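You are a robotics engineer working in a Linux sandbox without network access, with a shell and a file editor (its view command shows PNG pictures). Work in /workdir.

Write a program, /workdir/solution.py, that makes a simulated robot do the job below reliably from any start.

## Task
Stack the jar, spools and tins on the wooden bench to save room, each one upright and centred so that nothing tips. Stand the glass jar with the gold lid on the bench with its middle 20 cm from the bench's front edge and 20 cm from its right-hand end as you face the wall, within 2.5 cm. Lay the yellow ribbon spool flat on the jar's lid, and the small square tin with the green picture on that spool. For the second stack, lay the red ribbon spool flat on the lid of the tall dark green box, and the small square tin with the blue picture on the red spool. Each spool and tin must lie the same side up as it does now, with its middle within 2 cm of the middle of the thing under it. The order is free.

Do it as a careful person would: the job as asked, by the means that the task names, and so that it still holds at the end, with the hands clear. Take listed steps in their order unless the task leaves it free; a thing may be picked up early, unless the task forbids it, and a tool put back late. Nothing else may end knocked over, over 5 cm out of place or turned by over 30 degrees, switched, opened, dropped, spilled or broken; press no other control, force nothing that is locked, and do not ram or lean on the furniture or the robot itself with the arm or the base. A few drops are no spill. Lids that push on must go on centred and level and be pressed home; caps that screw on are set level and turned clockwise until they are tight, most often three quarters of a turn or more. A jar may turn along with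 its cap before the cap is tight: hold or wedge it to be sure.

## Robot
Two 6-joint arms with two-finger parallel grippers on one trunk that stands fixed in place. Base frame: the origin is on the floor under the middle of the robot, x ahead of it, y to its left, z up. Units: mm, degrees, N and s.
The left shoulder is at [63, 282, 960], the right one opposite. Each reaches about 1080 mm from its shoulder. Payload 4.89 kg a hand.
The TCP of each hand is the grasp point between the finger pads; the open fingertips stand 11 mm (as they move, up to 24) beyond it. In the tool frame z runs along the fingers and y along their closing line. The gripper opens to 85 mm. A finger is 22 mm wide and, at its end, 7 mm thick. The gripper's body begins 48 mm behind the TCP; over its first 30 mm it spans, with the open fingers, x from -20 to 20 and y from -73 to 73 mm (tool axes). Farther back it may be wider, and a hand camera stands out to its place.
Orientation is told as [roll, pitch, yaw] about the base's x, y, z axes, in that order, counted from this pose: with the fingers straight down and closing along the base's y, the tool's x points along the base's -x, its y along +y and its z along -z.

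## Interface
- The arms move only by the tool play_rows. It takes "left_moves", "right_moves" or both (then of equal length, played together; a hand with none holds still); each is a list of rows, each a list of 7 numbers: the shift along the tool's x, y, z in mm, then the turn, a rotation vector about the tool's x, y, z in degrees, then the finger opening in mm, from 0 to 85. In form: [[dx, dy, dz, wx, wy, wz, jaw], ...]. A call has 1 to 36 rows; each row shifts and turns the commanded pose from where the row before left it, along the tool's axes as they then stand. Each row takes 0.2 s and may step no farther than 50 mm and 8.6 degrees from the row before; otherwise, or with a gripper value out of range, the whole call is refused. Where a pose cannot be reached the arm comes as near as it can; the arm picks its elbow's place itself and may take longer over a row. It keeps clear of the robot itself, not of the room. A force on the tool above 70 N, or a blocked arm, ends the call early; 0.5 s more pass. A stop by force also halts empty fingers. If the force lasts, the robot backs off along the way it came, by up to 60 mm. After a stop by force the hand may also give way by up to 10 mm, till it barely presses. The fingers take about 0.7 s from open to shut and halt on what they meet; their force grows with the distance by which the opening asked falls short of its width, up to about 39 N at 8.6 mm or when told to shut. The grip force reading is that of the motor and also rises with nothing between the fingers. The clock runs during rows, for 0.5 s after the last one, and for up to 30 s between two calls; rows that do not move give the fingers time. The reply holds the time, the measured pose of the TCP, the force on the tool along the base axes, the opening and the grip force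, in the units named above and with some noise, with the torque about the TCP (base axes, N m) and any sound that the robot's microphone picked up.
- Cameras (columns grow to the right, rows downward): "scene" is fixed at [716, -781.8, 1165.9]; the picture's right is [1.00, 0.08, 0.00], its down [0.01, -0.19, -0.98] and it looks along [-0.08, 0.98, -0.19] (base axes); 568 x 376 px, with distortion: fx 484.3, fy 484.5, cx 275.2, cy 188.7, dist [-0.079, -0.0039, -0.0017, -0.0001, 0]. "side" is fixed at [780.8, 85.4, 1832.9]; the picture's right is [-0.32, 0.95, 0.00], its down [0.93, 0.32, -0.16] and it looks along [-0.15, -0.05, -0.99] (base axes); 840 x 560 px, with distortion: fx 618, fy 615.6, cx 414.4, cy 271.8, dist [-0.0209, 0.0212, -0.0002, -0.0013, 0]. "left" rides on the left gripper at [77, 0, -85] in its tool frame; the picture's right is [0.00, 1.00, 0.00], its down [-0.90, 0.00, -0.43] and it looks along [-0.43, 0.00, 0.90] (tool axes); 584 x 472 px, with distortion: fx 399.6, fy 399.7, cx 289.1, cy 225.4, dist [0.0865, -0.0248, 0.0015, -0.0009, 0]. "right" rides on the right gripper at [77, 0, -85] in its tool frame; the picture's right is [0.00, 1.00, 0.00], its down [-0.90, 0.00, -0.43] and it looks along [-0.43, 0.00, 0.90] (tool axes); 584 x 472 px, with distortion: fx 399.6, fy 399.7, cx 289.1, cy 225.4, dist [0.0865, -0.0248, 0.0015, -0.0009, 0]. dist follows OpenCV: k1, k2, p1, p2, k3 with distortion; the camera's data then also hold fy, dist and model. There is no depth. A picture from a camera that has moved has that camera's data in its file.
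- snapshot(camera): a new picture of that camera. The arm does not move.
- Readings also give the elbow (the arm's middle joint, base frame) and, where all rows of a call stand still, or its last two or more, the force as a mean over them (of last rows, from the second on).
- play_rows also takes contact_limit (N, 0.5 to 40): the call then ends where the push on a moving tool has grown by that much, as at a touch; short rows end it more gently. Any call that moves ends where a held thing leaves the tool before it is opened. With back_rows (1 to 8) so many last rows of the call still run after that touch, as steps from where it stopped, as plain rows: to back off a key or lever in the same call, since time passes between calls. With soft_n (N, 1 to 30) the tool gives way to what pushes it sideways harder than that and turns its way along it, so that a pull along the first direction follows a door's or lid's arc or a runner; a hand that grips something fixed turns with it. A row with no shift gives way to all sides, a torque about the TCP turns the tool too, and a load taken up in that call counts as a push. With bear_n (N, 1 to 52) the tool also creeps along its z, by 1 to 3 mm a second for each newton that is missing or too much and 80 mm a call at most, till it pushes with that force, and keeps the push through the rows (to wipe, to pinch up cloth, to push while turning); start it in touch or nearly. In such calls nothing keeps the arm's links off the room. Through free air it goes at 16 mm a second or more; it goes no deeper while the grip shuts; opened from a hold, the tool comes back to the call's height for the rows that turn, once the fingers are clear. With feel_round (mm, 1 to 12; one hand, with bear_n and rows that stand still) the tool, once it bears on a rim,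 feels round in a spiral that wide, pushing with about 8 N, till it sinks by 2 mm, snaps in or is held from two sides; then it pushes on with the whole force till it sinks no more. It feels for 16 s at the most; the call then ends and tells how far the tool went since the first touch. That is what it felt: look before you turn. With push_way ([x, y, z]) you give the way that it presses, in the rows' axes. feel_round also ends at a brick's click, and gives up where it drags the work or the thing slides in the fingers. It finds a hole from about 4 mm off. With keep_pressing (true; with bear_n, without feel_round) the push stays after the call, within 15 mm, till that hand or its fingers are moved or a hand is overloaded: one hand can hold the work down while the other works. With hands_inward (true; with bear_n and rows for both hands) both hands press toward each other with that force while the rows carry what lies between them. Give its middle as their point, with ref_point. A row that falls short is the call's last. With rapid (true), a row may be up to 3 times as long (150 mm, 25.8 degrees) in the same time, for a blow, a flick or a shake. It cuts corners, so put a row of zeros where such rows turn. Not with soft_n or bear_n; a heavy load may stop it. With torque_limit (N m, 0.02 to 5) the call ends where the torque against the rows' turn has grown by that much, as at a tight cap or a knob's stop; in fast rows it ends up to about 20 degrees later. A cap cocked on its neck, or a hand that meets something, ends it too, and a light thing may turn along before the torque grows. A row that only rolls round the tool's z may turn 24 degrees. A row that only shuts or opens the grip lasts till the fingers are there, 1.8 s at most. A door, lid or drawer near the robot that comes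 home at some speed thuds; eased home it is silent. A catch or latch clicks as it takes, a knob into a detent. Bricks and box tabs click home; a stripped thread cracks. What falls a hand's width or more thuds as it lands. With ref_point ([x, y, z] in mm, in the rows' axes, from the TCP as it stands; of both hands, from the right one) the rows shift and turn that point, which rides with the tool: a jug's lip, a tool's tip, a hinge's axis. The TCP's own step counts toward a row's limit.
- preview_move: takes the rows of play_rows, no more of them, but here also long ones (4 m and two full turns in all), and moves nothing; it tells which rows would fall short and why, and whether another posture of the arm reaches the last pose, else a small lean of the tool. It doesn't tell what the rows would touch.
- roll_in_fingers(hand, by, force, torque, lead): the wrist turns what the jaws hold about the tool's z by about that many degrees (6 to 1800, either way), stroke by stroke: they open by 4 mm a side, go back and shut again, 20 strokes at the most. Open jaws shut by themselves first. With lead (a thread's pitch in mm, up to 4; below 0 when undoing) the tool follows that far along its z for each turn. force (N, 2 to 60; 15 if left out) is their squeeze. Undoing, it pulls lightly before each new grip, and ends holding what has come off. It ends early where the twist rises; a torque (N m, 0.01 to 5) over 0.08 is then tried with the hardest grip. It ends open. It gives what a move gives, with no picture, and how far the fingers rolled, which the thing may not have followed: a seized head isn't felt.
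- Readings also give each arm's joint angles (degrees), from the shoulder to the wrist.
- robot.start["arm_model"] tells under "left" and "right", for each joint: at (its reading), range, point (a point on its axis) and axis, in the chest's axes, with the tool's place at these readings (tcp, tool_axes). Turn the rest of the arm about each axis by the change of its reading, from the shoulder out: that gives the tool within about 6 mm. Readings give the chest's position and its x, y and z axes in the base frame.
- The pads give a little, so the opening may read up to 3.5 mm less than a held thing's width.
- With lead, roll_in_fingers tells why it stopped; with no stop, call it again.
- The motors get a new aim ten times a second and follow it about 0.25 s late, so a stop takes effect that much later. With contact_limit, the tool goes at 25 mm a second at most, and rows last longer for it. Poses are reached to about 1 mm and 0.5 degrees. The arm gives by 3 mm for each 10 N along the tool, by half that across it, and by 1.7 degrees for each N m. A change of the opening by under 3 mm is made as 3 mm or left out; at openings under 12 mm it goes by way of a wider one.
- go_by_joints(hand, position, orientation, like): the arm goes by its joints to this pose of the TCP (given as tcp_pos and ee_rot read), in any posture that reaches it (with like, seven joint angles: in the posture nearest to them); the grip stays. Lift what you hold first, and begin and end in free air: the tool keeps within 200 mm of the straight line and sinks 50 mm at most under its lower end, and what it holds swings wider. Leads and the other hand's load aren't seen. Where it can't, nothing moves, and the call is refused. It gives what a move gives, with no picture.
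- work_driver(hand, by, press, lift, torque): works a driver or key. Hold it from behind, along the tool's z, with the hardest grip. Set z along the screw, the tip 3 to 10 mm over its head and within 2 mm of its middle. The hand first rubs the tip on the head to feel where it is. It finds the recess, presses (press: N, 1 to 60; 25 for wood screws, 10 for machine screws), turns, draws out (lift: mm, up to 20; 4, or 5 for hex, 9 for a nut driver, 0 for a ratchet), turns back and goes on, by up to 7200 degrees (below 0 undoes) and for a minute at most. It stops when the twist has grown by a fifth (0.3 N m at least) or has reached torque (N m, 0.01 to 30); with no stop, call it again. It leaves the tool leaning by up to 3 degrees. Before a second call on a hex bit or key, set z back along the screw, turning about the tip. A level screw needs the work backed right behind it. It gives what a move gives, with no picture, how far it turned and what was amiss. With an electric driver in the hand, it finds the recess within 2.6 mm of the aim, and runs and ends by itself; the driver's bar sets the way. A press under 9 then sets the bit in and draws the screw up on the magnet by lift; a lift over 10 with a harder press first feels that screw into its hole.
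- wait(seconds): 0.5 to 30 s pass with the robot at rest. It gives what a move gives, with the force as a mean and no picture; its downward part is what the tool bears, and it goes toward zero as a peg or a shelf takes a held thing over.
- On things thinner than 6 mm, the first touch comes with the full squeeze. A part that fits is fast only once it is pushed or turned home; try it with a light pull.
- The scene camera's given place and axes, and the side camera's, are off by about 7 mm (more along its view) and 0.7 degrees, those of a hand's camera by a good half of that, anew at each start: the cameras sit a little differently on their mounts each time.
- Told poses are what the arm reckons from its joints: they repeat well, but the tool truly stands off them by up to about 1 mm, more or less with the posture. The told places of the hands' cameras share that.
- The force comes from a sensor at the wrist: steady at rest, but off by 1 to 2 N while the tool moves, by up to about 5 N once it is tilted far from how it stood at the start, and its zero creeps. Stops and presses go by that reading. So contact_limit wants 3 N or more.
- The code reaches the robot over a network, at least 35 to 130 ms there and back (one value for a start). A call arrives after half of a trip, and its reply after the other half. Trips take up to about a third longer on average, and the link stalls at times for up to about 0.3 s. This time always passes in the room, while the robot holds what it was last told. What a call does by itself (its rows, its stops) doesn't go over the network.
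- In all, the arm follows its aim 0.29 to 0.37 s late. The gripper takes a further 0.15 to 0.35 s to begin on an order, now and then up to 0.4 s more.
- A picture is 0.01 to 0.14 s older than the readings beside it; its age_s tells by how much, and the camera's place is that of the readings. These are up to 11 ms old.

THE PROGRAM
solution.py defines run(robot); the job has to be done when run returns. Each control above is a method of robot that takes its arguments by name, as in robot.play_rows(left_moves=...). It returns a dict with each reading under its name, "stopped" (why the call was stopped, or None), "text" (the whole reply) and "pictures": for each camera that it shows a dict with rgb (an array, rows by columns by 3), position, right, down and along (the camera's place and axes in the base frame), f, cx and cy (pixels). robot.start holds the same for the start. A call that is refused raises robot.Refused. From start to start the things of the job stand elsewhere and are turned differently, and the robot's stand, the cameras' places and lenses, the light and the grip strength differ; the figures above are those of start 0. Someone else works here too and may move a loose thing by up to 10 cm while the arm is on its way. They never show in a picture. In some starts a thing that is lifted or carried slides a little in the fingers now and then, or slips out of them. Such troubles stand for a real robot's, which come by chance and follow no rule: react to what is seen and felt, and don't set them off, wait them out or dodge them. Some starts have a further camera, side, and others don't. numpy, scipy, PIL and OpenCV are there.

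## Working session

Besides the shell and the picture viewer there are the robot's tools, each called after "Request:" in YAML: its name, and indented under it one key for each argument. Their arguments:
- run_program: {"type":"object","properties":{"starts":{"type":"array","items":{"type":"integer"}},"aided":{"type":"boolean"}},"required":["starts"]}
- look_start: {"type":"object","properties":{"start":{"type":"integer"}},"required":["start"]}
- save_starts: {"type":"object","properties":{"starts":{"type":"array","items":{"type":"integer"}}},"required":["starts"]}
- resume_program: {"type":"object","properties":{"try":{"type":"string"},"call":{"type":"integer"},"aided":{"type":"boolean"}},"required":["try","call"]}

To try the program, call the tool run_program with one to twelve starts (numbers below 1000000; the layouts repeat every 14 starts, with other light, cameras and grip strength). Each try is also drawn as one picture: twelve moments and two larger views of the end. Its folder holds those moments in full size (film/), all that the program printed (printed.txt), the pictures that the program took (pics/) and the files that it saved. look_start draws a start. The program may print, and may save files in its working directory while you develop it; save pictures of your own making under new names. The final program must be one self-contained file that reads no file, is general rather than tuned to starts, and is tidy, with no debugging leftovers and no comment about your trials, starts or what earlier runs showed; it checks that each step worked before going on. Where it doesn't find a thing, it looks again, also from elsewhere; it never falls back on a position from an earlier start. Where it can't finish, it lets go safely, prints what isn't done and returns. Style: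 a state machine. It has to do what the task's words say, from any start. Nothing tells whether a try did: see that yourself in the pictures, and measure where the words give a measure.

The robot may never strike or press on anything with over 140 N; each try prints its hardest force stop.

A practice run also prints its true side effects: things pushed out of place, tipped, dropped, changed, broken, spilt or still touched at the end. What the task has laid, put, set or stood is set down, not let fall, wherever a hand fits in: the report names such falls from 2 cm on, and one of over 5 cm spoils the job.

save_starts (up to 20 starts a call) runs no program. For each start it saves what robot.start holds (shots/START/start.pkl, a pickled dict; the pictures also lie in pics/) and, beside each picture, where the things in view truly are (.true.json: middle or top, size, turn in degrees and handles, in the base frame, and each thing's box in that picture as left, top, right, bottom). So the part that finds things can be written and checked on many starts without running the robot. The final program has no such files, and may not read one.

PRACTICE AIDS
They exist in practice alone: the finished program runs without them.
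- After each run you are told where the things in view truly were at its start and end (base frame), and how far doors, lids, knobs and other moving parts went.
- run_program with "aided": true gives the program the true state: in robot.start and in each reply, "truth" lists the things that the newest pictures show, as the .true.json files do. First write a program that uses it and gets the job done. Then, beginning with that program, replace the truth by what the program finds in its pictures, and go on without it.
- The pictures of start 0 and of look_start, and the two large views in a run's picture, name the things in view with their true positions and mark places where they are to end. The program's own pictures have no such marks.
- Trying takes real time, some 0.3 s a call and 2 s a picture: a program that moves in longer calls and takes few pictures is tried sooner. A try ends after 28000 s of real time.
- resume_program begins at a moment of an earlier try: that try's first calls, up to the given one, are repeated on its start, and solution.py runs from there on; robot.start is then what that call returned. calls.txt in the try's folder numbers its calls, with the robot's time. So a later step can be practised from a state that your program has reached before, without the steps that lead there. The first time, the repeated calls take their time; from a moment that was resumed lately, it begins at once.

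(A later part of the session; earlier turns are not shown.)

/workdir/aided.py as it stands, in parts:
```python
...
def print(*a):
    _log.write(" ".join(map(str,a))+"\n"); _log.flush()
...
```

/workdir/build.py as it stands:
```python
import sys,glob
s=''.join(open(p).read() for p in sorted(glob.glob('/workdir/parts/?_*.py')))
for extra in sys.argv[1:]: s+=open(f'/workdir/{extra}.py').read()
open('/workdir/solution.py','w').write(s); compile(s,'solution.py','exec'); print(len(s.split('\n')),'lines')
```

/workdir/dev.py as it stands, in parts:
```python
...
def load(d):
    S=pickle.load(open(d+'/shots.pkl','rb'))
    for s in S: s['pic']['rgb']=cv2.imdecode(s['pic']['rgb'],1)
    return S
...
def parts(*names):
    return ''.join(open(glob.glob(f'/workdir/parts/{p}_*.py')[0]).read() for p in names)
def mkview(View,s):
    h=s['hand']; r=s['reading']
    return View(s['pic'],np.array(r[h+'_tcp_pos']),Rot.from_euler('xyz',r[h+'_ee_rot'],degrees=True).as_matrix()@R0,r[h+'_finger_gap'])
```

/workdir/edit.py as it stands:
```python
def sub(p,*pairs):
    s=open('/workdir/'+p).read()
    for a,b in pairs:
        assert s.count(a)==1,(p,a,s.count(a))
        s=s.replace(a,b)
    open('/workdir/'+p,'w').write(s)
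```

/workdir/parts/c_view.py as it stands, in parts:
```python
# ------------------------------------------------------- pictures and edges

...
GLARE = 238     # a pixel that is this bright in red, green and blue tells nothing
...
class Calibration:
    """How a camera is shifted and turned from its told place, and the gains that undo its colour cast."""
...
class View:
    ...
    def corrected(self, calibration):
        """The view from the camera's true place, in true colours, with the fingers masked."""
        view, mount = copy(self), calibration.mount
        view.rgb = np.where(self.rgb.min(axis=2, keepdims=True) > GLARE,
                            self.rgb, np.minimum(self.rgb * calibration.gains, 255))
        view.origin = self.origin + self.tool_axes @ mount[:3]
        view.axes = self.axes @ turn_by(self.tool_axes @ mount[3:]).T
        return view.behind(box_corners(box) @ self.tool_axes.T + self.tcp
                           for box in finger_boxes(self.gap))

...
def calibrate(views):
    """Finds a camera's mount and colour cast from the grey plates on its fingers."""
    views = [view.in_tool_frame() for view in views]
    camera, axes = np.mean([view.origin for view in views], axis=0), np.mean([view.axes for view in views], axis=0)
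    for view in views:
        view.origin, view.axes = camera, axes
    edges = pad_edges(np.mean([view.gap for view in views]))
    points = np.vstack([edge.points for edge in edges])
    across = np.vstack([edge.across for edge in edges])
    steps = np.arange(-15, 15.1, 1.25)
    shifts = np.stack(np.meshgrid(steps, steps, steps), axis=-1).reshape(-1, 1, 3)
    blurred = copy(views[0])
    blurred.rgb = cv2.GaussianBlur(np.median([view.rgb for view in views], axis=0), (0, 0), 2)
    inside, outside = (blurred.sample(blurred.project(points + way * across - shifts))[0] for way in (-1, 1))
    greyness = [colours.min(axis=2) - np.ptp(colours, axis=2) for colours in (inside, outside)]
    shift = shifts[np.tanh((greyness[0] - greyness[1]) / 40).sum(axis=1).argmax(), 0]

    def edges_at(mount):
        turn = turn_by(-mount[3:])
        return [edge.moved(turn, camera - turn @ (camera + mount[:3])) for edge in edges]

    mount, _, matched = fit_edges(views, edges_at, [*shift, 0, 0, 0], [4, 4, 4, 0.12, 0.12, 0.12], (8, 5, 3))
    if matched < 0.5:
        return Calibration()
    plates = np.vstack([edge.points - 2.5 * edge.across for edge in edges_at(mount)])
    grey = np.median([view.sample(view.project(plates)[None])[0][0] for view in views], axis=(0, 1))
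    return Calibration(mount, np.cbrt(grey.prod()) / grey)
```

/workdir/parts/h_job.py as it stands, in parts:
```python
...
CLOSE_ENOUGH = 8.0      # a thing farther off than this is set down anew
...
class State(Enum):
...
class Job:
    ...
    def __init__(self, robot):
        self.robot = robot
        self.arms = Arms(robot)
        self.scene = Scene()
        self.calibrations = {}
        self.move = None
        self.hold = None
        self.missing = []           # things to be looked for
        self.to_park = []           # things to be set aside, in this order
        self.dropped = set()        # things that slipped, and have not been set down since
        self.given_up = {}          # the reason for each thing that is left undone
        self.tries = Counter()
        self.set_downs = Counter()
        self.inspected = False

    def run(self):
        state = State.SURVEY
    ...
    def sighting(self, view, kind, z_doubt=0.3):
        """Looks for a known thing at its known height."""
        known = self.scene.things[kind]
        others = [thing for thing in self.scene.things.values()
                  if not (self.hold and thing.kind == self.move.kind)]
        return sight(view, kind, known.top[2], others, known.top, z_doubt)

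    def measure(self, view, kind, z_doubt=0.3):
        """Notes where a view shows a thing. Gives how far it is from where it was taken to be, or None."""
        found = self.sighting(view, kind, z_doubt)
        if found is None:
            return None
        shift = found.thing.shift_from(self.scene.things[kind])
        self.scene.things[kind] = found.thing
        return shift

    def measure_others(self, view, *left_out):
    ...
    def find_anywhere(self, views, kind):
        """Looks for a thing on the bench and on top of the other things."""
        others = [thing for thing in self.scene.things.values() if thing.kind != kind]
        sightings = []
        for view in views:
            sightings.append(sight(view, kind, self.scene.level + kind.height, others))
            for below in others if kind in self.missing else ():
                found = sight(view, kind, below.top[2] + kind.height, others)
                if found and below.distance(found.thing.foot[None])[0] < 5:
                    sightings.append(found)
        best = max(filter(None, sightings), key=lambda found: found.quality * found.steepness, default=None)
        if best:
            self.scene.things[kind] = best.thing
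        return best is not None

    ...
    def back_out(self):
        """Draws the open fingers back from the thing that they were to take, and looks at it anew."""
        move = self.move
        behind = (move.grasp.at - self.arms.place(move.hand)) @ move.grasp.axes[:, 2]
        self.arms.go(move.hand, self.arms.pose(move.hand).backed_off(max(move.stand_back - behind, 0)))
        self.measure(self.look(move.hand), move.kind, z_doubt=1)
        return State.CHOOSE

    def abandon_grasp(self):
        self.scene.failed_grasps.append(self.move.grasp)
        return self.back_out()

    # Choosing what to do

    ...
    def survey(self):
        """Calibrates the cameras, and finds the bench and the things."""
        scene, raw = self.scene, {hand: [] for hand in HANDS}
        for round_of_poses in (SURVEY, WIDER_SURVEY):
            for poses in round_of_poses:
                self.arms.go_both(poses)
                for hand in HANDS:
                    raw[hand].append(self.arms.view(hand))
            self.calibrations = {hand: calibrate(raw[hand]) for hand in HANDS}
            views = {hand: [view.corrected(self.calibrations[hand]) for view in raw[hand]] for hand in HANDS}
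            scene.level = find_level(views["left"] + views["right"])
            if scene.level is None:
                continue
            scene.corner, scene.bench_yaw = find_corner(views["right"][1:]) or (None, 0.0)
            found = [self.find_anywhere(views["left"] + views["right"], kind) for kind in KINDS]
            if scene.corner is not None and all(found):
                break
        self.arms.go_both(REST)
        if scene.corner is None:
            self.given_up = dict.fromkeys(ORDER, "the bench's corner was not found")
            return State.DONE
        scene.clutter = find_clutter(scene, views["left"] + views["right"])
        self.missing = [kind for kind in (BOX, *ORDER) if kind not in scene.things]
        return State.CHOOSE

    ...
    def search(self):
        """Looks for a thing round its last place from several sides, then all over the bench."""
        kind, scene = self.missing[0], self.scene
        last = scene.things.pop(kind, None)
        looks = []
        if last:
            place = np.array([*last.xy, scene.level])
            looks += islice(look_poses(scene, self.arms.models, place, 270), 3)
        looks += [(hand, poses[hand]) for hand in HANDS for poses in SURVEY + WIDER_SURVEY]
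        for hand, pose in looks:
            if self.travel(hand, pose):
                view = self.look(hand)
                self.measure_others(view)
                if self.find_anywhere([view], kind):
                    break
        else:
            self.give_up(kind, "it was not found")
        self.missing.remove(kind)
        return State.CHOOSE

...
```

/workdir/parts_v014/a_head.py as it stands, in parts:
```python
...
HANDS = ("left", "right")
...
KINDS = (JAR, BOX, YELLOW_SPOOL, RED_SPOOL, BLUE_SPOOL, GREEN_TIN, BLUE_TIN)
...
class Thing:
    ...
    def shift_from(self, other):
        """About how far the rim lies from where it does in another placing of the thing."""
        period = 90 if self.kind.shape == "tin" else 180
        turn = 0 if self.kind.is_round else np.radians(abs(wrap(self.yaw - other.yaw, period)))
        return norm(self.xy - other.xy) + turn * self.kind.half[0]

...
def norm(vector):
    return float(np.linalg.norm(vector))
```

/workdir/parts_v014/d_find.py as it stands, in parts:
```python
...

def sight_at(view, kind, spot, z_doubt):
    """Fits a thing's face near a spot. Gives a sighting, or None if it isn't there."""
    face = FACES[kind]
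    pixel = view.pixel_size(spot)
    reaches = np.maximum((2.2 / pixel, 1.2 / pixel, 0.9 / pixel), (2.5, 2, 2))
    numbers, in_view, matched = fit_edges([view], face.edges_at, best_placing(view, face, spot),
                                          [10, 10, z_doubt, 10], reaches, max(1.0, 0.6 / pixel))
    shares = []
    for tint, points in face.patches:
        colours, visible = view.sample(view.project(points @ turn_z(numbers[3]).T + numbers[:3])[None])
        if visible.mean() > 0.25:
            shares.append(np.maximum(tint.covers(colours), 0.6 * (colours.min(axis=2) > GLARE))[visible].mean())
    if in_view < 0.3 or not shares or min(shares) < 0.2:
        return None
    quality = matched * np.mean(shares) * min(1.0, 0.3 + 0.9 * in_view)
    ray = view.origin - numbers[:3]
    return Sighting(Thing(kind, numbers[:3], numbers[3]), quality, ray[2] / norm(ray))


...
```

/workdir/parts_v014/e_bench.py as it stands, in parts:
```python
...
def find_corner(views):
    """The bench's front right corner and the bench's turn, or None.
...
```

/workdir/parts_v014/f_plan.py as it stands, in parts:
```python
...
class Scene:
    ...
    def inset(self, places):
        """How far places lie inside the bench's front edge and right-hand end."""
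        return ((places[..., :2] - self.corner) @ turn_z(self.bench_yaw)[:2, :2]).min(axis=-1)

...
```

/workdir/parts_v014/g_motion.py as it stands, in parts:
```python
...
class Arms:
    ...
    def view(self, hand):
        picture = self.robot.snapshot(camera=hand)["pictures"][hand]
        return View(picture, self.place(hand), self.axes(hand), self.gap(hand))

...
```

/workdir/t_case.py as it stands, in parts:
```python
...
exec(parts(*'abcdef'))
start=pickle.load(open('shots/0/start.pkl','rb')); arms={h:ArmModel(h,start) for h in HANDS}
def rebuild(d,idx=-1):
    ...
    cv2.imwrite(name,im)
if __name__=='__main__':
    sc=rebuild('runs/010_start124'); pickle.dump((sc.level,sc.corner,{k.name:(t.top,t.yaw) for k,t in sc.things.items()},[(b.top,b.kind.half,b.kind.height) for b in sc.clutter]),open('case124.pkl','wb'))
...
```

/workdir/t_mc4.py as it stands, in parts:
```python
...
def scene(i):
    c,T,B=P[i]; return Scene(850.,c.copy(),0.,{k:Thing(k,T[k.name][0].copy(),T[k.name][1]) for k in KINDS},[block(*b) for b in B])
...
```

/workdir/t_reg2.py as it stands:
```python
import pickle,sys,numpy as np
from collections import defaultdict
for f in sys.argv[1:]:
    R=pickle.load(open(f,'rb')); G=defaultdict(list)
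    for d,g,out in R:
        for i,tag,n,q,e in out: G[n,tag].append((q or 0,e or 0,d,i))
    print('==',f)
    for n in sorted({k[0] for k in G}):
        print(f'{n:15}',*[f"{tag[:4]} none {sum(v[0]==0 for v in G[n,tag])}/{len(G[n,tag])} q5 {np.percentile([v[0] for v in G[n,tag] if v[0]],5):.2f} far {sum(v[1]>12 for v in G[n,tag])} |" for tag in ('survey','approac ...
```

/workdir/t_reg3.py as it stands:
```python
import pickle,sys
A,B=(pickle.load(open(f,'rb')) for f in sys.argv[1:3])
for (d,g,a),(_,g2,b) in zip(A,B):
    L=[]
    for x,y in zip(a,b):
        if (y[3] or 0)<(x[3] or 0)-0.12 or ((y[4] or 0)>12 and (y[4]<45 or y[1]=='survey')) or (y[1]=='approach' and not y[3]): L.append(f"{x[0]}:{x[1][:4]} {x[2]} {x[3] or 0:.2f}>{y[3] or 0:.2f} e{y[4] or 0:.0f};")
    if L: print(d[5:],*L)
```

View /workdir/view/a.png

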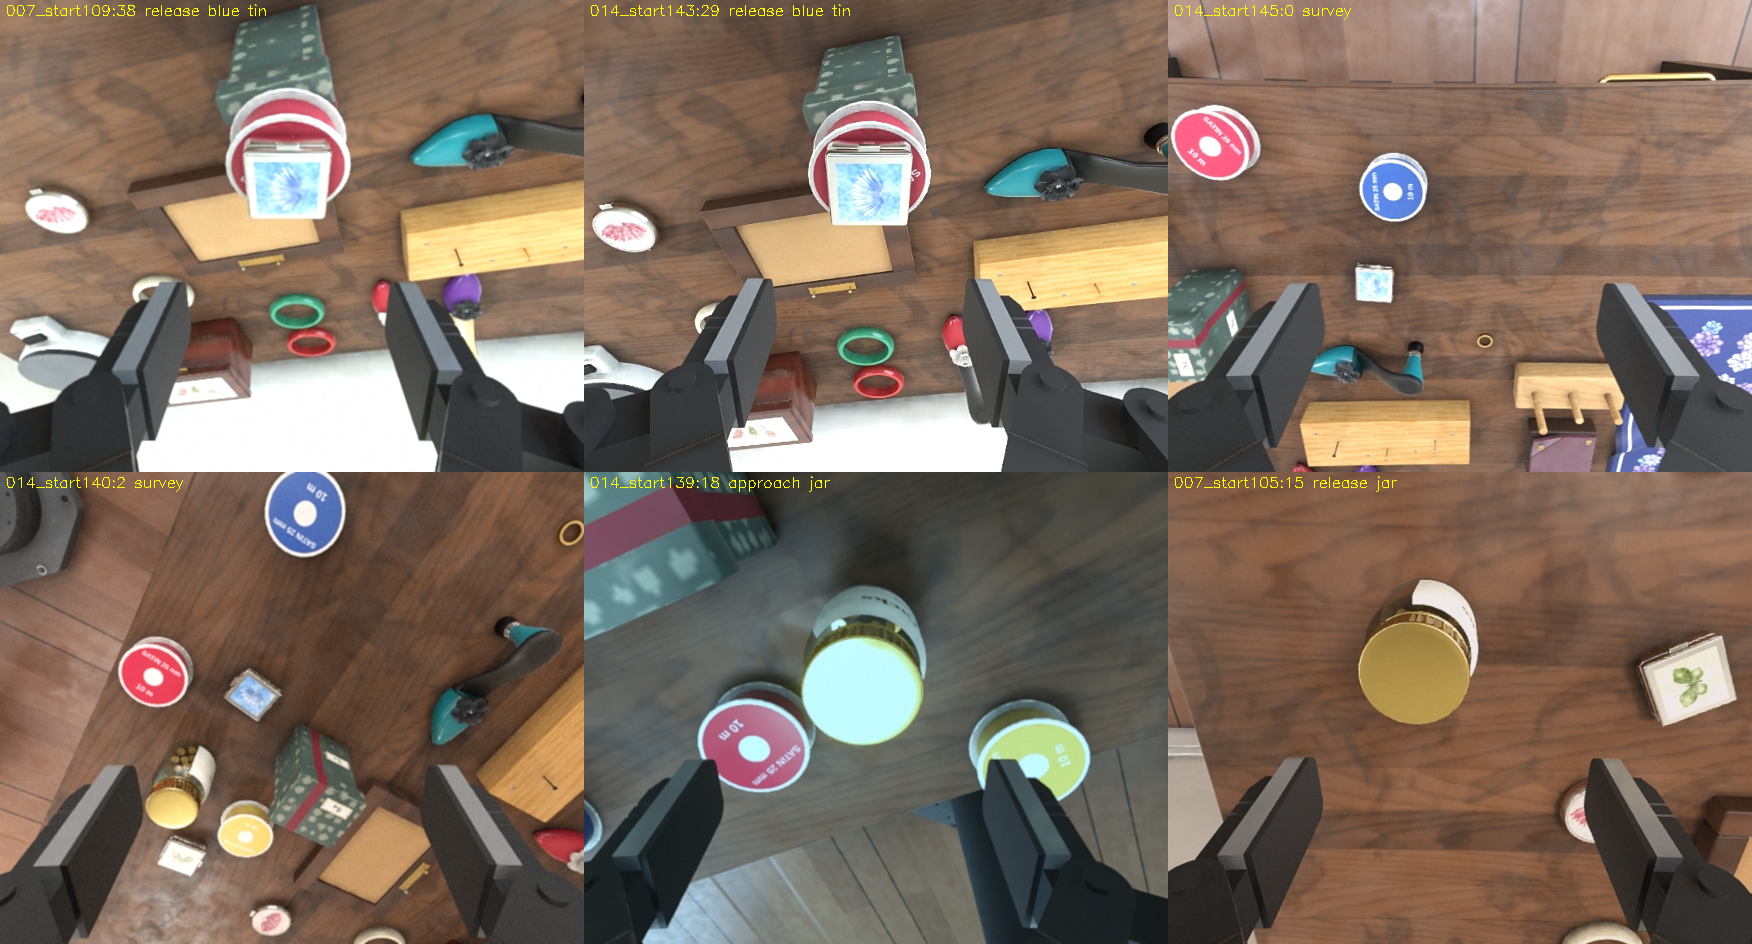

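```bash
cd /workdir; python3 - <<'EOF'
from edit import sub
sub('parts/c_view.py',
('''        view.rgb = np.where(self.rgb.min(axis=2, keepdims=True) > GLARE,
                            self.rgb, np.minimum(self.rgb * calibration.gains, 255))
''','''        view.rgb = np.minimum(self.rgb * calibration.gains, 255)
'''),
("np.cbrt(grey.prod()) / grey","grey.max() / grey"))
EOF
export OMP_NUM_THREADS=1 OPENBLAS_NUM_THREADS=1; time python3 t_reg.py reg_wb2.pkl;  python3 t_reg2.py reg_wb2.pkl; python3 t_reg3.py reg_nowb.pkl reg_wb2.pkl
```

```text
== reg_wb2.pkl
blue spool      surv none 116/228 q5 0.79 far 0 |
blue tin        surv none 106/228 q5 0.62 far 3 | appr none 0/56 q5 0.63 far 1 | gras none 5/92 q5 0.75 far 2 | rele none 0/37 q5 0.78 far 0 |
dark green box  surv none 151/228 q5 0.63 far 0 |
green tin       surv none 141/228 q5 0.54 far 0 | appr none 0/43 q5 0.61 far 2 | gras none 2/79 q5 0.52 far 2 | rele none 0/36 q5 0.70 far 0 |
jar             surv none 146/228 q5 0.80 far 4 | appr none 2/59 q5 0.81 far 0 | gras none 33/76 q5 0.64 far 0 | rele none 0/38 q5 0.81 far 1 |
red spool       surv none 97/228 q5 0.78 far 0 | appr none 0/39 q5 0.88 far 0 | gras none 0/78 q5 0.69 far 0 | rele none 0/38 q5 0.85 far 0 |
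yellow spool    surv none 137/228 q5 0.72 far 0 | appr none 0/37 q5 0.93 far 0 | gras none 0/74 q5 0.73 far 0 | rele none 0/37 q5 0.93 far 0 |
007_start104 1:surv jar 0.80>0.80 e132; 1:surv yellow spool 0.91>0.76 e3; 1:surv green tin 0.56>0.00 e0;
007_start105 4:surv blue spool 0.61>0.00 e0; 13:gras jar 0.98>0.85 e0; 15:rele jar 0.94>0.90 e20;
007_start106 13:gras jar 1.00>0.81 e0; 15:rele jar 0.94>0.81 e0;
007_start107 5:surv blue tin 0.00>0.55 e1083;
007_start108 1:surv blue tin 0.71>0.00 e0;
007_start109 0:surv blue tin 0.70>0.00 e0; 2:surv blue tin 0.76>0.00 e0; 4:surv green tin 0.52>0.00 e0; 34:appr blue tin 0.86>0.71 e1; 38:rele blue tin 0.84>0.53 e1;
007_start111 4:surv blue tin 0.65>0.00 e0;
009_start112 2:surv jar 0.00>0.80 e84;
010_start126 2:surv jar 0.78>0.00 e0; 4:surv blue spool 0.62>0.00 e0;
010_start129 27:gras blue tin 0.72>0.58 e0;
010_start130 0:surv blue tin 0.00>0.62 e582;
010_start135 2:surv dark green box 0.73>0.00 e0;
014_start137 4:surv yellow spool 0.62>0.00 e0;
014_start139 18:appr jar 0.00>0.00 e0; 50:appr jar 0.00>0.00 e0;
014_start140 2:surv jar 0.00>0.80 e85;
014_start143 0:surv blue tin 0.75>0.63 e1;
014_start144 0:surv blue tin 0.71>0.56 e1; 3:surv jar 0.00>0.79 e223;
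014_start145 0:surv blue tin 0.77>0.57 e492;
014_start146 21:gras blue tin 0.55>0.00 e0;
real	3m59.292s
user	7m37.940s
sys	0m6.473s
```

```bash
cd /workdir; python3 - <<'EOF'
from edit import sub
sub('parts/h_job.py',
("        self.tries = Counter()\n","        self.confirmed = Counter()  # how often a thing that one view missed was seen in its place from elsewhere\n        self.tries = Counter()\n"),
('''        """Notes where a view shows a thing. Gives how far it is from where it was taken to be, or None."""
        found = self.sighting(view, kind, z_doubt)
        if found is None:
            return None
''','''        """Notes where a view shows a thing. Gives how far it is from where it was taken to be, or None.

        Glare can hide a thing from one side, so a place that has twice been confirmed from elsewhere stands.
        """
        found = self.sighting(view, kind, z_doubt)
        if found is None:
            return 0.0 if self.confirmed[kind] >= 2 else None
'''),
('''        best = max(filter(None, sightings), key=lambda found: found.quality * found.steepness, default=None)
''','''        best = most_trusted([found for found in sightings if found and self.scene.inset(found.thing.top) > -10])
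'''),
('''            scene.corner, scene.bench_yaw = find_corner(views["right"][1:]) or (None, 0.0)
            found = [self.find_anywhere(views["left"] + views["right"], kind) for kind in KINDS]
            if scene.corner is not None and all(found):
                break
''','''            scene.corner, scene.bench_yaw = find_corner(views["right"][1:]) or (scene.corner, scene.bench_yaw)
            if scene.corner is None:
                continue
            if all([self.find_anywhere(views["left"] + views["right"], kind) for kind in KINDS]):
                break
'''),
('''                if self.find_anywhere([view], kind):
                    break
''','''                if self.find_anywhere([view], kind):
                    is_same = last is not None and scene.things[kind].shift_from(last) < CLOSE_ENOUGH
                    self.confirmed[kind] = self.confirmed[kind] + 1 if is_same else 0
                    break
'''),
('''        self.scene.failed_grasps.append(self.move.grasp)
        return self.back_out()
''','''        self.scene.failed_grasps.append(self.move.grasp)
        self.confirmed[self.move.kind] = 0
        return self.back_out()
'''),
('''        self.inspected = False
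        return State.CARRY
''','''        self.confirmed[kind], self.inspected = 0, False
        return State.CARRY
'''),
)
sub('parts/d_find.py',
('''def sight_at(view''','''def most_trusted(sightings):
    """The best sighting of the place that most views agree on, or None."""
    def trust(found):
        return sum((2 if other is found else 1) * other.quality * other.steepness
                   for other in sightings if norm(other.thing.top - found.thing.top) < 15)

    return max(sightings, key=trust, default=None)


def sight_at(view'''))
EOF
grep -n "def survey" -A28 parts/h_job.py; sed -n 1,84p parts/e_bench.py
```

```text
222:    def survey(self):
223-        """Calibrates the cameras, and finds the bench and the things."""
224-        scene, raw = self.scene, {hand: [] for hand in HANDS}
225-        for round_of_poses in (SURVEY, WIDER_SURVEY):
226-            for poses in round_of_poses:
227-                self.arms.go_both(poses)
228-                for hand in HANDS:
229-                    raw[hand].append(self.arms.view(hand))
230-            self.calibrations = {hand: calibrate(raw[hand]) for hand in HANDS}
231-            views = {hand: [view.corrected(self.calibrations[hand]) for view in raw[hand]] for hand in HANDS}
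232-            scene.level = find_level(views["left"] + views["right"])
233-            if scene.level is None:
234-                continue
235-            scene.corner, scene.bench_yaw = find_corner(views["right"][1:]) or (scene.corner, scene.bench_yaw)
236-            if scene.corner is None:
237-                continue
238-            if all([self.find_anywhere(views["left"] + views["right"], kind) for kind in KINDS]):
239-                break
240-        self.arms.go_both(REST)
241-        if scene.corner is None:
242-            self.given_up = dict.fromkeys(ORDER, "the bench's corner was not found")
243-            return State.DONE
244-        scene.clutter = find_clutter(scene, views["left"] + views["right"])
245-        self.missing = [kind for kind in (BOX, *ORDER) if kind not in scene.things]
246-        return State.CHOOSE
247-
248-    def choose(self):
249-        """Picks the next move, or finds that none is left."""
250-        if self.missing:
# ---------------------------------------------------------- finding the bench

def grain(view, xs, ys, z):
    """The fine pattern of a level plane, evened out in contrast; 0 where it is not in view."""
    colours, visible = view.from_above(xs, ys, z)
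    shade = np.log(colours.sum(axis=2) + 20)
    fine = cv2.GaussianBlur(shade, (0, 0), 0.8) - cv2.GaussianBlur(shade, (0, 0), 2.0)
    fine /= np.sqrt(cv2.GaussianBlur(fine ** 2, (0, 0), 3.0) + 1e-6)
    visible = cv2.erode(visible.astype(np.uint8), np.ones((5, 5)))
    return fine * visible, visible.astype(np.float32)


def agreement(views, xs, ys, z):
    """For each cell of a level plane: the summed agreement of all pairs of views, and their number."""
    grains, visibles = map(np.array, zip(*(grain(view, xs, ys, z) for view in views)))
    return [(part.sum(axis=0) ** 2 - (part ** 2).sum(axis=0)) / 2 for part in (grains, visibles)]


def ground_grid(views, cell):
    """Places that span what the views look at."""
    aims = np.array([view.origin + 450 * view.axes[2] for view in views])
    low, high = aims.min(axis=0) - 330, aims.max(axis=0) + 330
    return np.arange(low[0], high[0], cell), np.arange(low[1], high[1], cell)


def find_level(views):
    """The height of the plane on which the views show the same wood grain, or None."""
    xs, ys = ground_grid(views, 3.0)
    highest = min(view.origin[2] for view in views) - 220

    def likeness(levels):
        return np.array([total.sum() / (pairs.sum() + 1000)
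                         for total, pairs in (agreement(views, xs, ys, z) for z in levels)])

    levels = np.arange(highest - 440, highest, 6.0)
    levels = levels[likeness(levels).argmax()] + np.arange(-5.0, 5.1, 1.0)
    scores = likeness(levels)
    return float(levels[scores.argmax()]) if scores.max() > 0.1 else None


def find_corner(views):
    """The bench's front right corner and the bench's turn, or None.

    Only on the bench do the views agree at its level; the floor beyond shifts between them.
    """
    level = find_level(views)
    if level is None:
        return None
    xs, ys = ground_grid(views, 2.0)
    total, pairs = agreement(views, xs, ys, level)
    seen = pairs > 0
    likeness = total / np.maximum(pairs, 1)
    typical = np.percentile(cv2.blur(likeness, (25, 25))[seen], 80)
    votes = (likeness - typical / 2) * seen
    middle = np.array([xs.mean(), ys.mean()])
    options = []
    for yaw in np.arange(-12, 12.1, 0.5):
        turned = ndimage.rotate(votes, -yaw, reshape=False, order=1)
        beyond = turned[::-1, ::-1].cumsum(axis=0).cumsum(axis=1)[::-1, ::-1]
        options.append((beyond.max(), yaw, *np.unravel_index(beyond.argmax(), beyond.shape)))
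    _, yaw, i, j = max(options)
    turned = ndimage.rotate(votes, -yaw, reshape=False, order=1) / (typical / 2)
    front_strip, end_strip = turned[max(i - 15, 0):i, j:j + 125], turned[i:i + 125, max(j - 15, 0):j]
    if max(front_strip.sum(), end_strip.sum()) > -400 or turned[i:i + 60, j:j + 60].sum() < 900:
        return None
    return fit_corner(views, level, middle + turn_z(yaw)[:2, :2] @ ([xs[i], ys[j]] - middle), yaw)


def fit_corner(views, level, corner, yaw):
    """The corner and turn, near a rough guess, at which all views show the bench's two edges."""
    offsets, stretches = np.arange(-22.0, 22.1), np.arange(20.0, 300.0, 2.5).reshape(7, -1)
    across, along = np.meshgrid(offsets, stretches.ravel(), indexing="ij")

    def strongest_line(points):
        strengths = []
        for view in views:
            colours, visible = view.sample(view.project(points))
            slope = ndimage.gaussian_filter1d(np.log(colours + 10), 1.0, axis=0, order=1)
            steps = np.linalg.norm(slope.reshape(len(offsets), *stretches.shape, 3).mean(axis=2), axis=2)
            seen = visible.reshape(len(offsets), *stretches.shape).all(axis=(0, 2))
            strengths.append(np.where(seen, steps / (steps + 0.05), np.nan))
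        enough = np.isfinite(strengths).sum(axis=0) >= 2
        strength = (np.nan_to_num(strengths, nan=1.0).min(axis=0) * enough).sum(axis=1)
        strength *= np.exp(-0.5 * (offsets / 25) ** 2)
```

```bash
cd /workdir; python3 build.py devlog
```

```text
1798 lines
```

Request:
run_program:
  starts: [139]

```text
start 139: the program ran to its end; ended at 208 s after 99 calls; force stops 0; side effects: none; picture: runs/015_start139/film.png
truly, at the start (base frame, mm): tack jar middle [766.0, 14.0, 894.0], turned 1.0 degrees; wrapping bench top [1015.0, 270.0, 850.0], turned 180.0 degrees; ribbon spool middle [647.0, -56.0, 864.0], turned 5.0 degrees; pill box middle [856.0, -174.0, 855.0], turned -169.0 degrees; ribbon spool middle [730.0, 109.0, 864.0], turned 110.0 degrees; candle box lid middle [870.0, 70.0, 949.0], turned 180.0 degrees; pill box middle [814.0, 362.0, 855.0], turned -152.0 degrees; ribbon spool middle [720.0, 300.0, 864.0], turned 180.0 degrees; lid middle [766.0, 14.0, 934.0], turned 1.0 degrees
truly, at the end (base frame, mm): tack jar middle [816.0, -329.0, 894.0], turned -25.0 degrees; wrapping bench top [1015.0, 270.0, 850.0], turned 180.0 degrees; ribbon spool middle [816.0, -328.0, 955.0], turned -19.0 degrees; pill box middle [818.0, -328.0, 975.0], turned 177.0 degrees; ribbon spool middle [870.0, 70.0, 973.0], turned 109.0 degrees; candle box lid middle [870.0, 70.0, 949.0], turned -180.0 degrees; pill box middle [868.0, 71.0, 992.0], turned 166.0 degrees; green pill box lid middle [817.0, -328.0, 984.0], turned to -0.0 degrees (shut 0.0, open 115.0); ribbon spool middle [720.0, 300.0, 864.0], turned 180.0 degrees; lid middle [816.0, -329.0, 934.0], turned -25.0 degrees
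truly, parts that move: blue pill box lid turns from 0 (shut) to 115 (open) degrees: -0 at the start, -0 to -0 on the way, 0 at the end; green pill box lid turns from 0 (shut) to 115 (open) degrees: -0 at the start, -0 to -0 on the way, -0 at the end; pink mirror compact lid turns from 0 (shut) to 115 (open) degrees: -0 at the start, -0 to -0 on the way, -0 at the end; tool drawer slides from 0 (shut) to 360 (open) mm: 0 at the start, 0 to 0 on the way, 0 at the end; black nail slides from 0 (shut) to 21 (open) mm: 0 at the start, 0 to 0 on the way, 0 at the end; hanger plate slides from 0 (shut) to 8 (open) mm: -0 at the start, -0 to -0 on the way, -0 at the end; brass nail slides from 0 (shut) to 15 (open) mm: 0 at the start, 0 to 0 on the way, 0 at the end; dowel peg slides from 0 (shut) to 16 (open) mm: 0 at the start, 0 to 0 on the way, 0 at the end
t=208.0 grasp>choose(blue tin)
```

Request:
save_starts:
  starts: [1000,1001,1002,1003,1004,1005,1006,1007,1008,1009,1010,1011,1012,1013,1014,1015,1016,1017,1018,1019]

```text
shots/1000: start.pkl, pics/000_scene.true.json, pics/000_right.true.json, pics/000_left.true.json, pics/000_side.true.json
shots/1001: start.pkl, pics/000_scene.true.json, pics/000_right.true.json, pics/000_left.true.json, pics/000_side.true.json
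shots/1002: start.pkl, pics/000_scene.true.json, pics/000_right.true.json, pics/000_left.true.json, pics/000_side.true.json
shots/1003: start.pkl, pics/000_scene.true.json, pics/000_right.true.json, pics/000_left.true.json, pics/000_side.true.json
shots/1004: start.pkl, pics/000_scene.true.json, pics/000_right.true.json, pics/000_left.true.json, pics/000_side.true.json
shots/1005: start.pkl, pics/000_scene.true.json, pics/000_right.true.json, pics/000_left.true.json, pics/000_side.true.json
shots/1006: start.pkl, pics/000_scene.true.json, pics/000_right.true.json, pics/000_left.true.json, pics/000_side.true.json
shots/1007: start.pkl, pics/000_scene.true.json, pics/000_right.true.json, pics/000_left.true.json, pics/000_side.true.json
shots/1008: start.pkl, pics/000_scene.true.json, pics/000_right.true.json, pics/000_left.true.json, pics/000_side.true.json
shots/1009: start.pkl, pics/000_scene.true.json, pics/000_right.true.json, pics/000_left.true.json, pics/000_side.true.json
shots/1010: start.pkl, pics/000_scene.true.json, pics/000_right.true.json, pics/000_left.true.json, pics/000_side.true.json
shots/1011: start.pkl, pics/000_scene.true.json, pics/000_right.true.json, pics/000_left.true.json, pics/000_side.true.json
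shots/1012: start.pkl, pics/000_scene.true.json, pics/000_right.true.json, pics/000_left.true.json, pics/000_side.true.json
shots/1013: start.pkl, pics/000_scene.true.json, pics/000_right.true.json, pics/000_left.true.json, pics/000_side.true.json
shots/1014: start.pkl, pics/000_scene.true.json, pics/000_right.true.json, pics/000_left.true.json, pics/000_side.true.json
shots/1015: start.pkl, pics/000_scene.true.json, pics/000_right.true.json, pics/000_left.true.json, pics/000_side.true.json
shots/1016: start.pkl, pics/000_scene.true.json, pics/000_right.true.json, pics/000_left.true.json, pics/000_side.true.json
shots/1017: start.pkl, pics/000_scene.true.json, pics/000_right.true.json, pics/000_left.true.json, pics/000_side.true.json
shots/1018: start.pkl, pics/000_scene.true.json, pics/000_right.true.json, pics/000_left.true.json, pics/000_side.true.json
shots/1019: start.pkl, pics/000_scene.true.json, pics/000_right.true.json, pics/000_left.true.json, pics/000_side.true.json
```

Request:
save_starts:
  starts: [1020,1021,1022,1023,1024,1025,1026,1027,1028,1029,1030,1031,1032,1033,1034,1035,1036,1037,1038,1039]

```text
shots/1020: start.pkl, pics/000_scene.true.json, pics/000_right.true.json, pics/000_left.true.json, pics/000_side.true.json
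shots/1021: start.pkl, pics/000_scene.true.json, pics/000_right.true.json, pics/000_left.true.json, pics/000_side.true.json
shots/1022: start.pkl, pics/000_scene.true.json, pics/000_right.true.json, pics/000_left.true.json, pics/000_side.true.json
shots/1023: start.pkl, pics/000_scene.true.json, pics/000_right.true.json, pics/000_left.true.json, pics/000_side.true.json
shots/1024: start.pkl, pics/000_scene.true.json, pics/000_right.true.json, pics/000_left.true.json, pics/000_side.true.json
shots/1025: start.pkl, pics/000_scene.true.json, pics/000_right.true.json, pics/000_left.true.json, pics/000_side.true.json
shots/1026: start.pkl, pics/000_scene.true.json, pics/000_right.true.json, pics/000_left.true.json, pics/000_side.true.json
shots/1027: start.pkl, pics/000_scene.true.json, pics/000_right.true.json, pics/000_left.true.json, pics/000_side.true.json
shots/1028: start.pkl, pics/000_scene.true.json, pics/000_right.true.json, pics/000_left.true.json, pics/000_side.true.json
shots/1029: start.pkl, pics/000_scene.true.json, pics/000_right.true.json, pics/000_left.true.json, pics/000_side.true.json
shots/1030: start.pkl, pics/000_scene.true.json, pics/000_right.true.json, pics/000_left.true.json, pics/000_side.true.json
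shots/1031: start.pkl, pics/000_scene.true.json, pics/000_right.true.json, pics/000_left.true.json, pics/000_side.true.json
shots/1032: start.pkl, pics/000_scene.true.json, pics/000_right.true.json, pics/000_left.true.json, pics/000_side.true.json
shots/1033: start.pkl, pics/000_scene.true.json, pics/000_right.true.json, pics/000_left.true.json, pics/000_side.true.json
shots/1034: start.pkl, pics/000_scene.true.json, pics/000_right.true.json, pics/000_left.true.json, pics/000_side.true.json
shots/1035: start.pkl, pics/000_scene.true.json, pics/000_right.true.json, pics/000_left.true.json, pics/000_side.true.json
shots/1036: start.pkl, pics/000_scene.true.json, pics/000_right.true.json, pics/000_left.true.json, pics/000_side.true.json
shots/1037: start.pkl, pics/000_scene.true.json, pics/000_right.true.json, pics/000_left.true.json, pics/000_side.true.json
shots/1038: start.pkl, pics/000_scene.true.json, pics/000_right.true.json, pics/000_left.true.json, pics/000_side.true.json
shots/1039: start.pkl, pics/000_scene.true.json, pics/000_right.true.json, pics/000_left.true.json, pics/000_side.true.json
```

Request:
save_starts:
  starts: [1040,1041,1042,1043,1044,1045,1046,1047,1048,1049,1050,1051,1052,1053,1054,1055,1056,1057,1058,1059]

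```text
shots/1040: start.pkl, pics/000_scene.true.json, pics/000_right.true.json, pics/000_left.true.json, pics/000_side.true.json
shots/1041: start.pkl, pics/000_scene.true.json, pics/000_right.true.json, pics/000_left.true.json, pics/000_side.true.json
shots/1042: start.pkl, pics/000_scene.true.json, pics/000_right.true.json, pics/000_left.true.json, pics/000_side.true.json
shots/1043: start.pkl, pics/000_scene.true.json, pics/000_right.true.json, pics/000_left.true.json, pics/000_side.true.json
shots/1044: start.pkl, pics/000_scene.true.json, pics/000_right.true.json, pics/000_left.true.json, pics/000_side.true.json
shots/1045: start.pkl, pics/000_scene.true.json, pics/000_right.true.json, pics/000_left.true.json, pics/000_side.true.json
shots/1046: start.pkl, pics/000_scene.true.json, pics/000_right.true.json, pics/000_left.true.json, pics/000_side.true.json
shots/1047: start.pkl, pics/000_scene.true.json, pics/000_right.true.json, pics/000_left.true.json, pics/000_side.true.json
shots/1048: start.pkl, pics/000_scene.true.json, pics/000_right.true.json, pics/000_left.true.json, pics/000_side.true.json
shots/1049: start.pkl, pics/000_scene.true.json, pics/000_right.true.json, pics/000_left.true.json, pics/000_side.true.json
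shots/1050: start.pkl, pics/000_scene.true.json, pics/000_right.true.json, pics/000_left.true.json, pics/000_side.true.json
shots/1051: start.pkl, pics/000_scene.true.json, pics/000_right.true.json, pics/000_left.true.json, pics/000_side.true.json
shots/1052: start.pkl, pics/000_scene.true.json, pics/000_right.true.json, pics/000_left.true.json, pics/000_side.true.json
shots/1053: start.pkl, pics/000_scene.true.json, pics/000_right.true.json, pics/000_left.true.json, pics/000_side.true.json
shots/1054: start.pkl, pics/000_scene.true.json, pics/000_right.true.json, pics/000_left.true.json, pics/000_side.true.json
shots/1055: start.pkl, pics/000_scene.true.json, pics/000_right.true.json, pics/000_left.true.json, pics/000_side.true.json
shots/1056: start.pkl, pics/000_scene.true.json, pics/000_right.true.json, pics/000_left.true.json, pics/000_side.true.json
shots/1057: start.pkl, pics/000_scene.true.json, pics/000_right.true.json, pics/000_left.true.json, pics/000_side.true.json
shots/1058: start.pkl, pics/000_scene.true.json, pics/000_right.true.json, pics/000_left.true.json, pics/000_side.true.json
shots/1059: start.pkl, pics/000_scene.true.json, pics/000_right.true.json, pics/000_left.true.json, pics/000_side.true.json
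```

Request:
save_starts:
  starts: [1060,1061,1062,1063,1064,1065,1066,1067,1068,1069,1070,1071,1072,1073,1074,1075,1076,1077,1078,1079]

```text
shots/1060: start.pkl, pics/000_scene.true.json, pics/000_right.true.json, pics/000_left.true.json, pics/000_side.true.json
shots/1061: start.pkl, pics/000_scene.true.json, pics/000_right.true.json, pics/000_left.true.json, pics/000_side.true.json
shots/1062: start.pkl, pics/000_scene.true.json, pics/000_right.true.json, pics/000_left.true.json, pics/000_side.true.json
shots/1063: start.pkl, pics/000_scene.true.json, pics/000_right.true.json, pics/000_left.true.json, pics/000_side.true.json
shots/1064: start.pkl, pics/000_scene.true.json, pics/000_right.true.json, pics/000_left.true.json, pics/000_side.true.json
shots/1065: start.pkl, pics/000_scene.true.json, pics/000_right.true.json, pics/000_left.true.json, pics/000_side.true.json
shots/1066: start.pkl, pics/000_scene.true.json, pics/000_right.true.json, pics/000_left.true.json, pics/000_side.true.json
shots/1067: start.pkl, pics/000_scene.true.json, pics/000_right.true.json, pics/000_left.true.json, pics/000_side.true.json
shots/1068: start.pkl, pics/000_scene.true.json, pics/000_right.true.json, pics/000_left.true.json, pics/000_side.true.json
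shots/1069: start.pkl, pics/000_scene.true.json, pics/000_right.true.json, pics/000_left.true.json, pics/000_side.true.json
shots/1070: start.pkl, pics/000_scene.true.json, pics/000_right.true.json, pics/000_left.true.json, pics/000_side.true.json
shots/1071: start.pkl, pics/000_scene.true.json, pics/000_right.true.json, pics/000_left.true.json, pics/000_side.true.json
shots/1072: start.pkl, pics/000_scene.true.json, pics/000_right.true.json, pics/000_left.true.json, pics/000_side.true.json
shots/1073: start.pkl, pics/000_scene.true.json, pics/000_right.true.json, pics/000_left.true.json, pics/000_side.true.json
shots/1074: start.pkl, pics/000_scene.true.json, pics/000_right.true.json, pics/000_left.true.json, pics/000_side.true.json
shots/1075: start.pkl, pics/000_scene.true.json, pics/000_right.true.json, pics/000_left.true.json, pics/000_side.true.json
shots/1076: start.pkl, pics/000_scene.true.json, pics/000_right.true.json, pics/000_left.true.json, pics/000_side.true.json
shots/1077: start.pkl, pics/000_scene.true.json, pics/000_right.true.json, pics/000_left.true.json, pics/000_side.true.json
shots/1078: start.pkl, pics/000_scene.true.json, pics/000_right.true.json, pics/000_left.true.json, pics/000_side.true.json
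shots/1079: start.pkl, pics/000_scene.true.json, pics/000_right.true.json, pics/000_left.true.json, pics/000_side.true.json
```

Request:
save_starts:
  starts: [1080,1081,1082,1083,1084,1085,1086,1087,1088,1089,1090,1091,1092,1093,1094,1095,1096,1097,1098,1099]

```text
shots/1080: start.pkl, pics/000_scene.true.json, pics/000_right.true.json, pics/000_left.true.json, pics/000_side.true.json
shots/1081: start.pkl, pics/000_scene.true.json, pics/000_right.true.json, pics/000_left.true.json, pics/000_side.true.json
shots/1082: start.pkl, pics/000_scene.true.json, pics/000_right.true.json, pics/000_left.true.json, pics/000_side.true.json
shots/1083: start.pkl, pics/000_scene.true.json, pics/000_right.true.json, pics/000_left.true.json, pics/000_side.true.json
shots/1084: start.pkl, pics/000_scene.true.json, pics/000_right.true.json, pics/000_left.true.json, pics/000_side.true.json
shots/1085: start.pkl, pics/000_scene.true.json, pics/000_right.true.json, pics/000_left.true.json, pics/000_side.true.json
shots/1086: start.pkl, pics/000_scene.true.json, pics/000_right.true.json, pics/000_left.true.json, pics/000_side.true.json
shots/1087: start.pkl, pics/000_scene.true.json, pics/000_right.true.json, pics/000_left.true.json, pics/000_side.true.json
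shots/1088: start.pkl, pics/000_scene.true.json, pics/000_right.true.json, pics/000_left.true.json, pics/000_side.true.json
shots/1089: start.pkl, pics/000_scene.true.json, pics/000_right.true.json, pics/000_left.true.json, pics/000_side.true.json
shots/1090: start.pkl, pics/000_scene.true.json, pics/000_right.true.json, pics/000_left.true.json, pics/000_side.true.json
shots/1091: start.pkl, pics/000_scene.true.json, pics/000_right.true.json, pics/000_left.true.json, pics/000_side.true.json
shots/1092: start.pkl, pics/000_scene.true.json, pics/000_right.true.json, pics/000_left.true.json, pics/000_side.true.json
shots/1093: start.pkl, pics/000_scene.true.json, pics/000_right.true.json, pics/000_left.true.json, pics/000_side.true.json
shots/1094: start.pkl, pics/000_scene.true.json, pics/000_right.true.json, pics/000_left.true.json, pics/000_side.true.json
shots/1095: start.pkl, pics/000_scene.true.json, pics/000_right.true.json, pics/000_left.true.json, pics/000_side.true.json
shots/1096: start.pkl, pics/000_scene.true.json, pics/000_right.true.json, pics/000_left.true.json, pics/000_side.true.json
shots/1097: start.pkl, pics/000_scene.true.json, pics/000_right.true.json, pics/000_left.true.json, pics/000_side.true.json
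shots/1098: start.pkl, pics/000_scene.true.json, pics/000_right.true.json, pics/000_left.true.json, pics/000_side.true.json
shots/1099: start.pkl, pics/000_scene.true.json, pics/000_right.true.json, pics/000_left.true.json, pics/000_side.true.json
```

```bash
cd /workdir; cat > t_cam.py <<'EOF'
from dev import *
import sys
from multiprocessing import Pool
exec(parts(*'abcdef').replace("    if matched < 0.5:\n","    global MATCH; MATCH=matched\n    if matched < 0.5:\n").replace("    return Calibration(mount, grey.max() / grey)","    global GR; GR=grey\n    return Calibration(mount, grey.max() / grey)"))
def one(d):
    global GR
    s=pickle.load(open(d+'/start.pkl','rb')); out=[]
    for h in HANDS:
        GR=np.zeros(3); p=s['pictures'][h]; v=mkview(View,dict(hand=h,reading=s,pic=p)); c=calibrate([v])
        g=v.rgb.mean(axis=2); lap=cv2.Laplacian(g,cv2.CV_32F); noise=np.median(np.abs(lap))
        gr=np.hypot(cv2.Sobel(g,cv2.CV_32F,1,0),cv2.Sobel(g,cv2.CV_32F,0,1)); g2=cv2.GaussianBlur(g,(0,0),2); gr2=np.hypot(cv2.Sobel(g2,cv2.CV_32F,1,0),cv2.Sobel(g2,cv2.CV_32F,0,1))
        out.append(dict(d=d[6:],h=h,match=MATCH,cast=np.ptp(np.log(c.gains)),plate=GR.mean(),bright=np.median(g),noise=noise,sharp=np.percentile(gr,99.8)/np.percentile(gr2,99.8),shift=norm(c.mount[:3]),clip=(v.rgb.min(axis=2)>238).mean(),f=p['f']))
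    return out
if __name__=='__main__':
    cv2.setNumThreads(1)
    with Pool(2) as p: R=sum(p.map(one,sorted(glob.glob('shots/*'))),[])
    for k in list(R[0])[2:]:
        S=sorted(R,key=lambda r:r[k]); f=lambda r:f"{r['d']}{r['h'][0]}:{r[k]:.2f}"
        print(k,*map(f,S[:5]),'| med',round(float(S[len(S)//2][k]),2),'|',*map(f,S[-5:]))
EOF
export OMP_NUM_THREADS=1 OPENBLAS_NUM_THREADS=1; time python3 t_cam.py
```

```text
match 1070l:0.80 1070r:0.81 1004r:0.82 18r:0.82 1022r:0.88 | med 1.0 | 7l:1.00 8l:1.00 8r:1.00 9l:1.00 9r:1.00
cast 1015l:0.01 13r:0.01 1002l:0.01 1028l:0.01 1065l:0.01 | med 0.04 | 1036r:0.17 1035r:0.18 1089r:0.19 1019r:0.19 1047r:0.21
plate 1093r:72.72 1082l:83.75 1052r:84.09 18r:85.97 1022r:91.28 | med 118.64 | 1099r:156.20 1054l:156.25 1076l:158.90 1026l:159.42 1077l:164.14
bright 1093r:54.67 1082l:64.33 1003l:67.33 1052r:67.67 10l:70.33 | med 91.33 | 1098r:116.67 1032l:119.33 9r:123.67 1099r:126.00 1032r:128.00
noise 1046r:1.67 1090r:1.67 1068r:1.67 1043r:1.67 1090l:2.00 | med 3.0 | 1099r:5.33 1093l:5.33 1069r:5.67 1001l:5.67 1005l:5.67
sharp 1040r:1.86 1067r:1.87 1006r:1.88 1002r:1.93 3r:1.95 | med 2.52 | 1022l:3.25 1029l:3.26 1099l:3.29 17l:3.36 14l:3.40
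shift 1043l:0.62 1065l:0.80 1057l:0.81 3r:0.91 1028r:0.99 | med 4.69 | 1003r:11.20 1079r:11.39 1071l:13.44 1029r:13.66 1093r:15.41
clip 0r:0.00 1r:0.00 10l:0.00 1000r:0.00 1002r:0.00 | med 0.0 | 1035l:0.01 1042l:0.01 1076l:0.01 9r:0.01 1099r:0.03
f 0l:399.60 0r:399.60 1l:399.60 1r:399.60 10l:399.60 | med 399.6 | 7r:399.60 8l:399.60 8r:399.60 9l:399.60 9r:399.60
real	1m4.816s
user	1m55.506s
sys	0m10.180s
```

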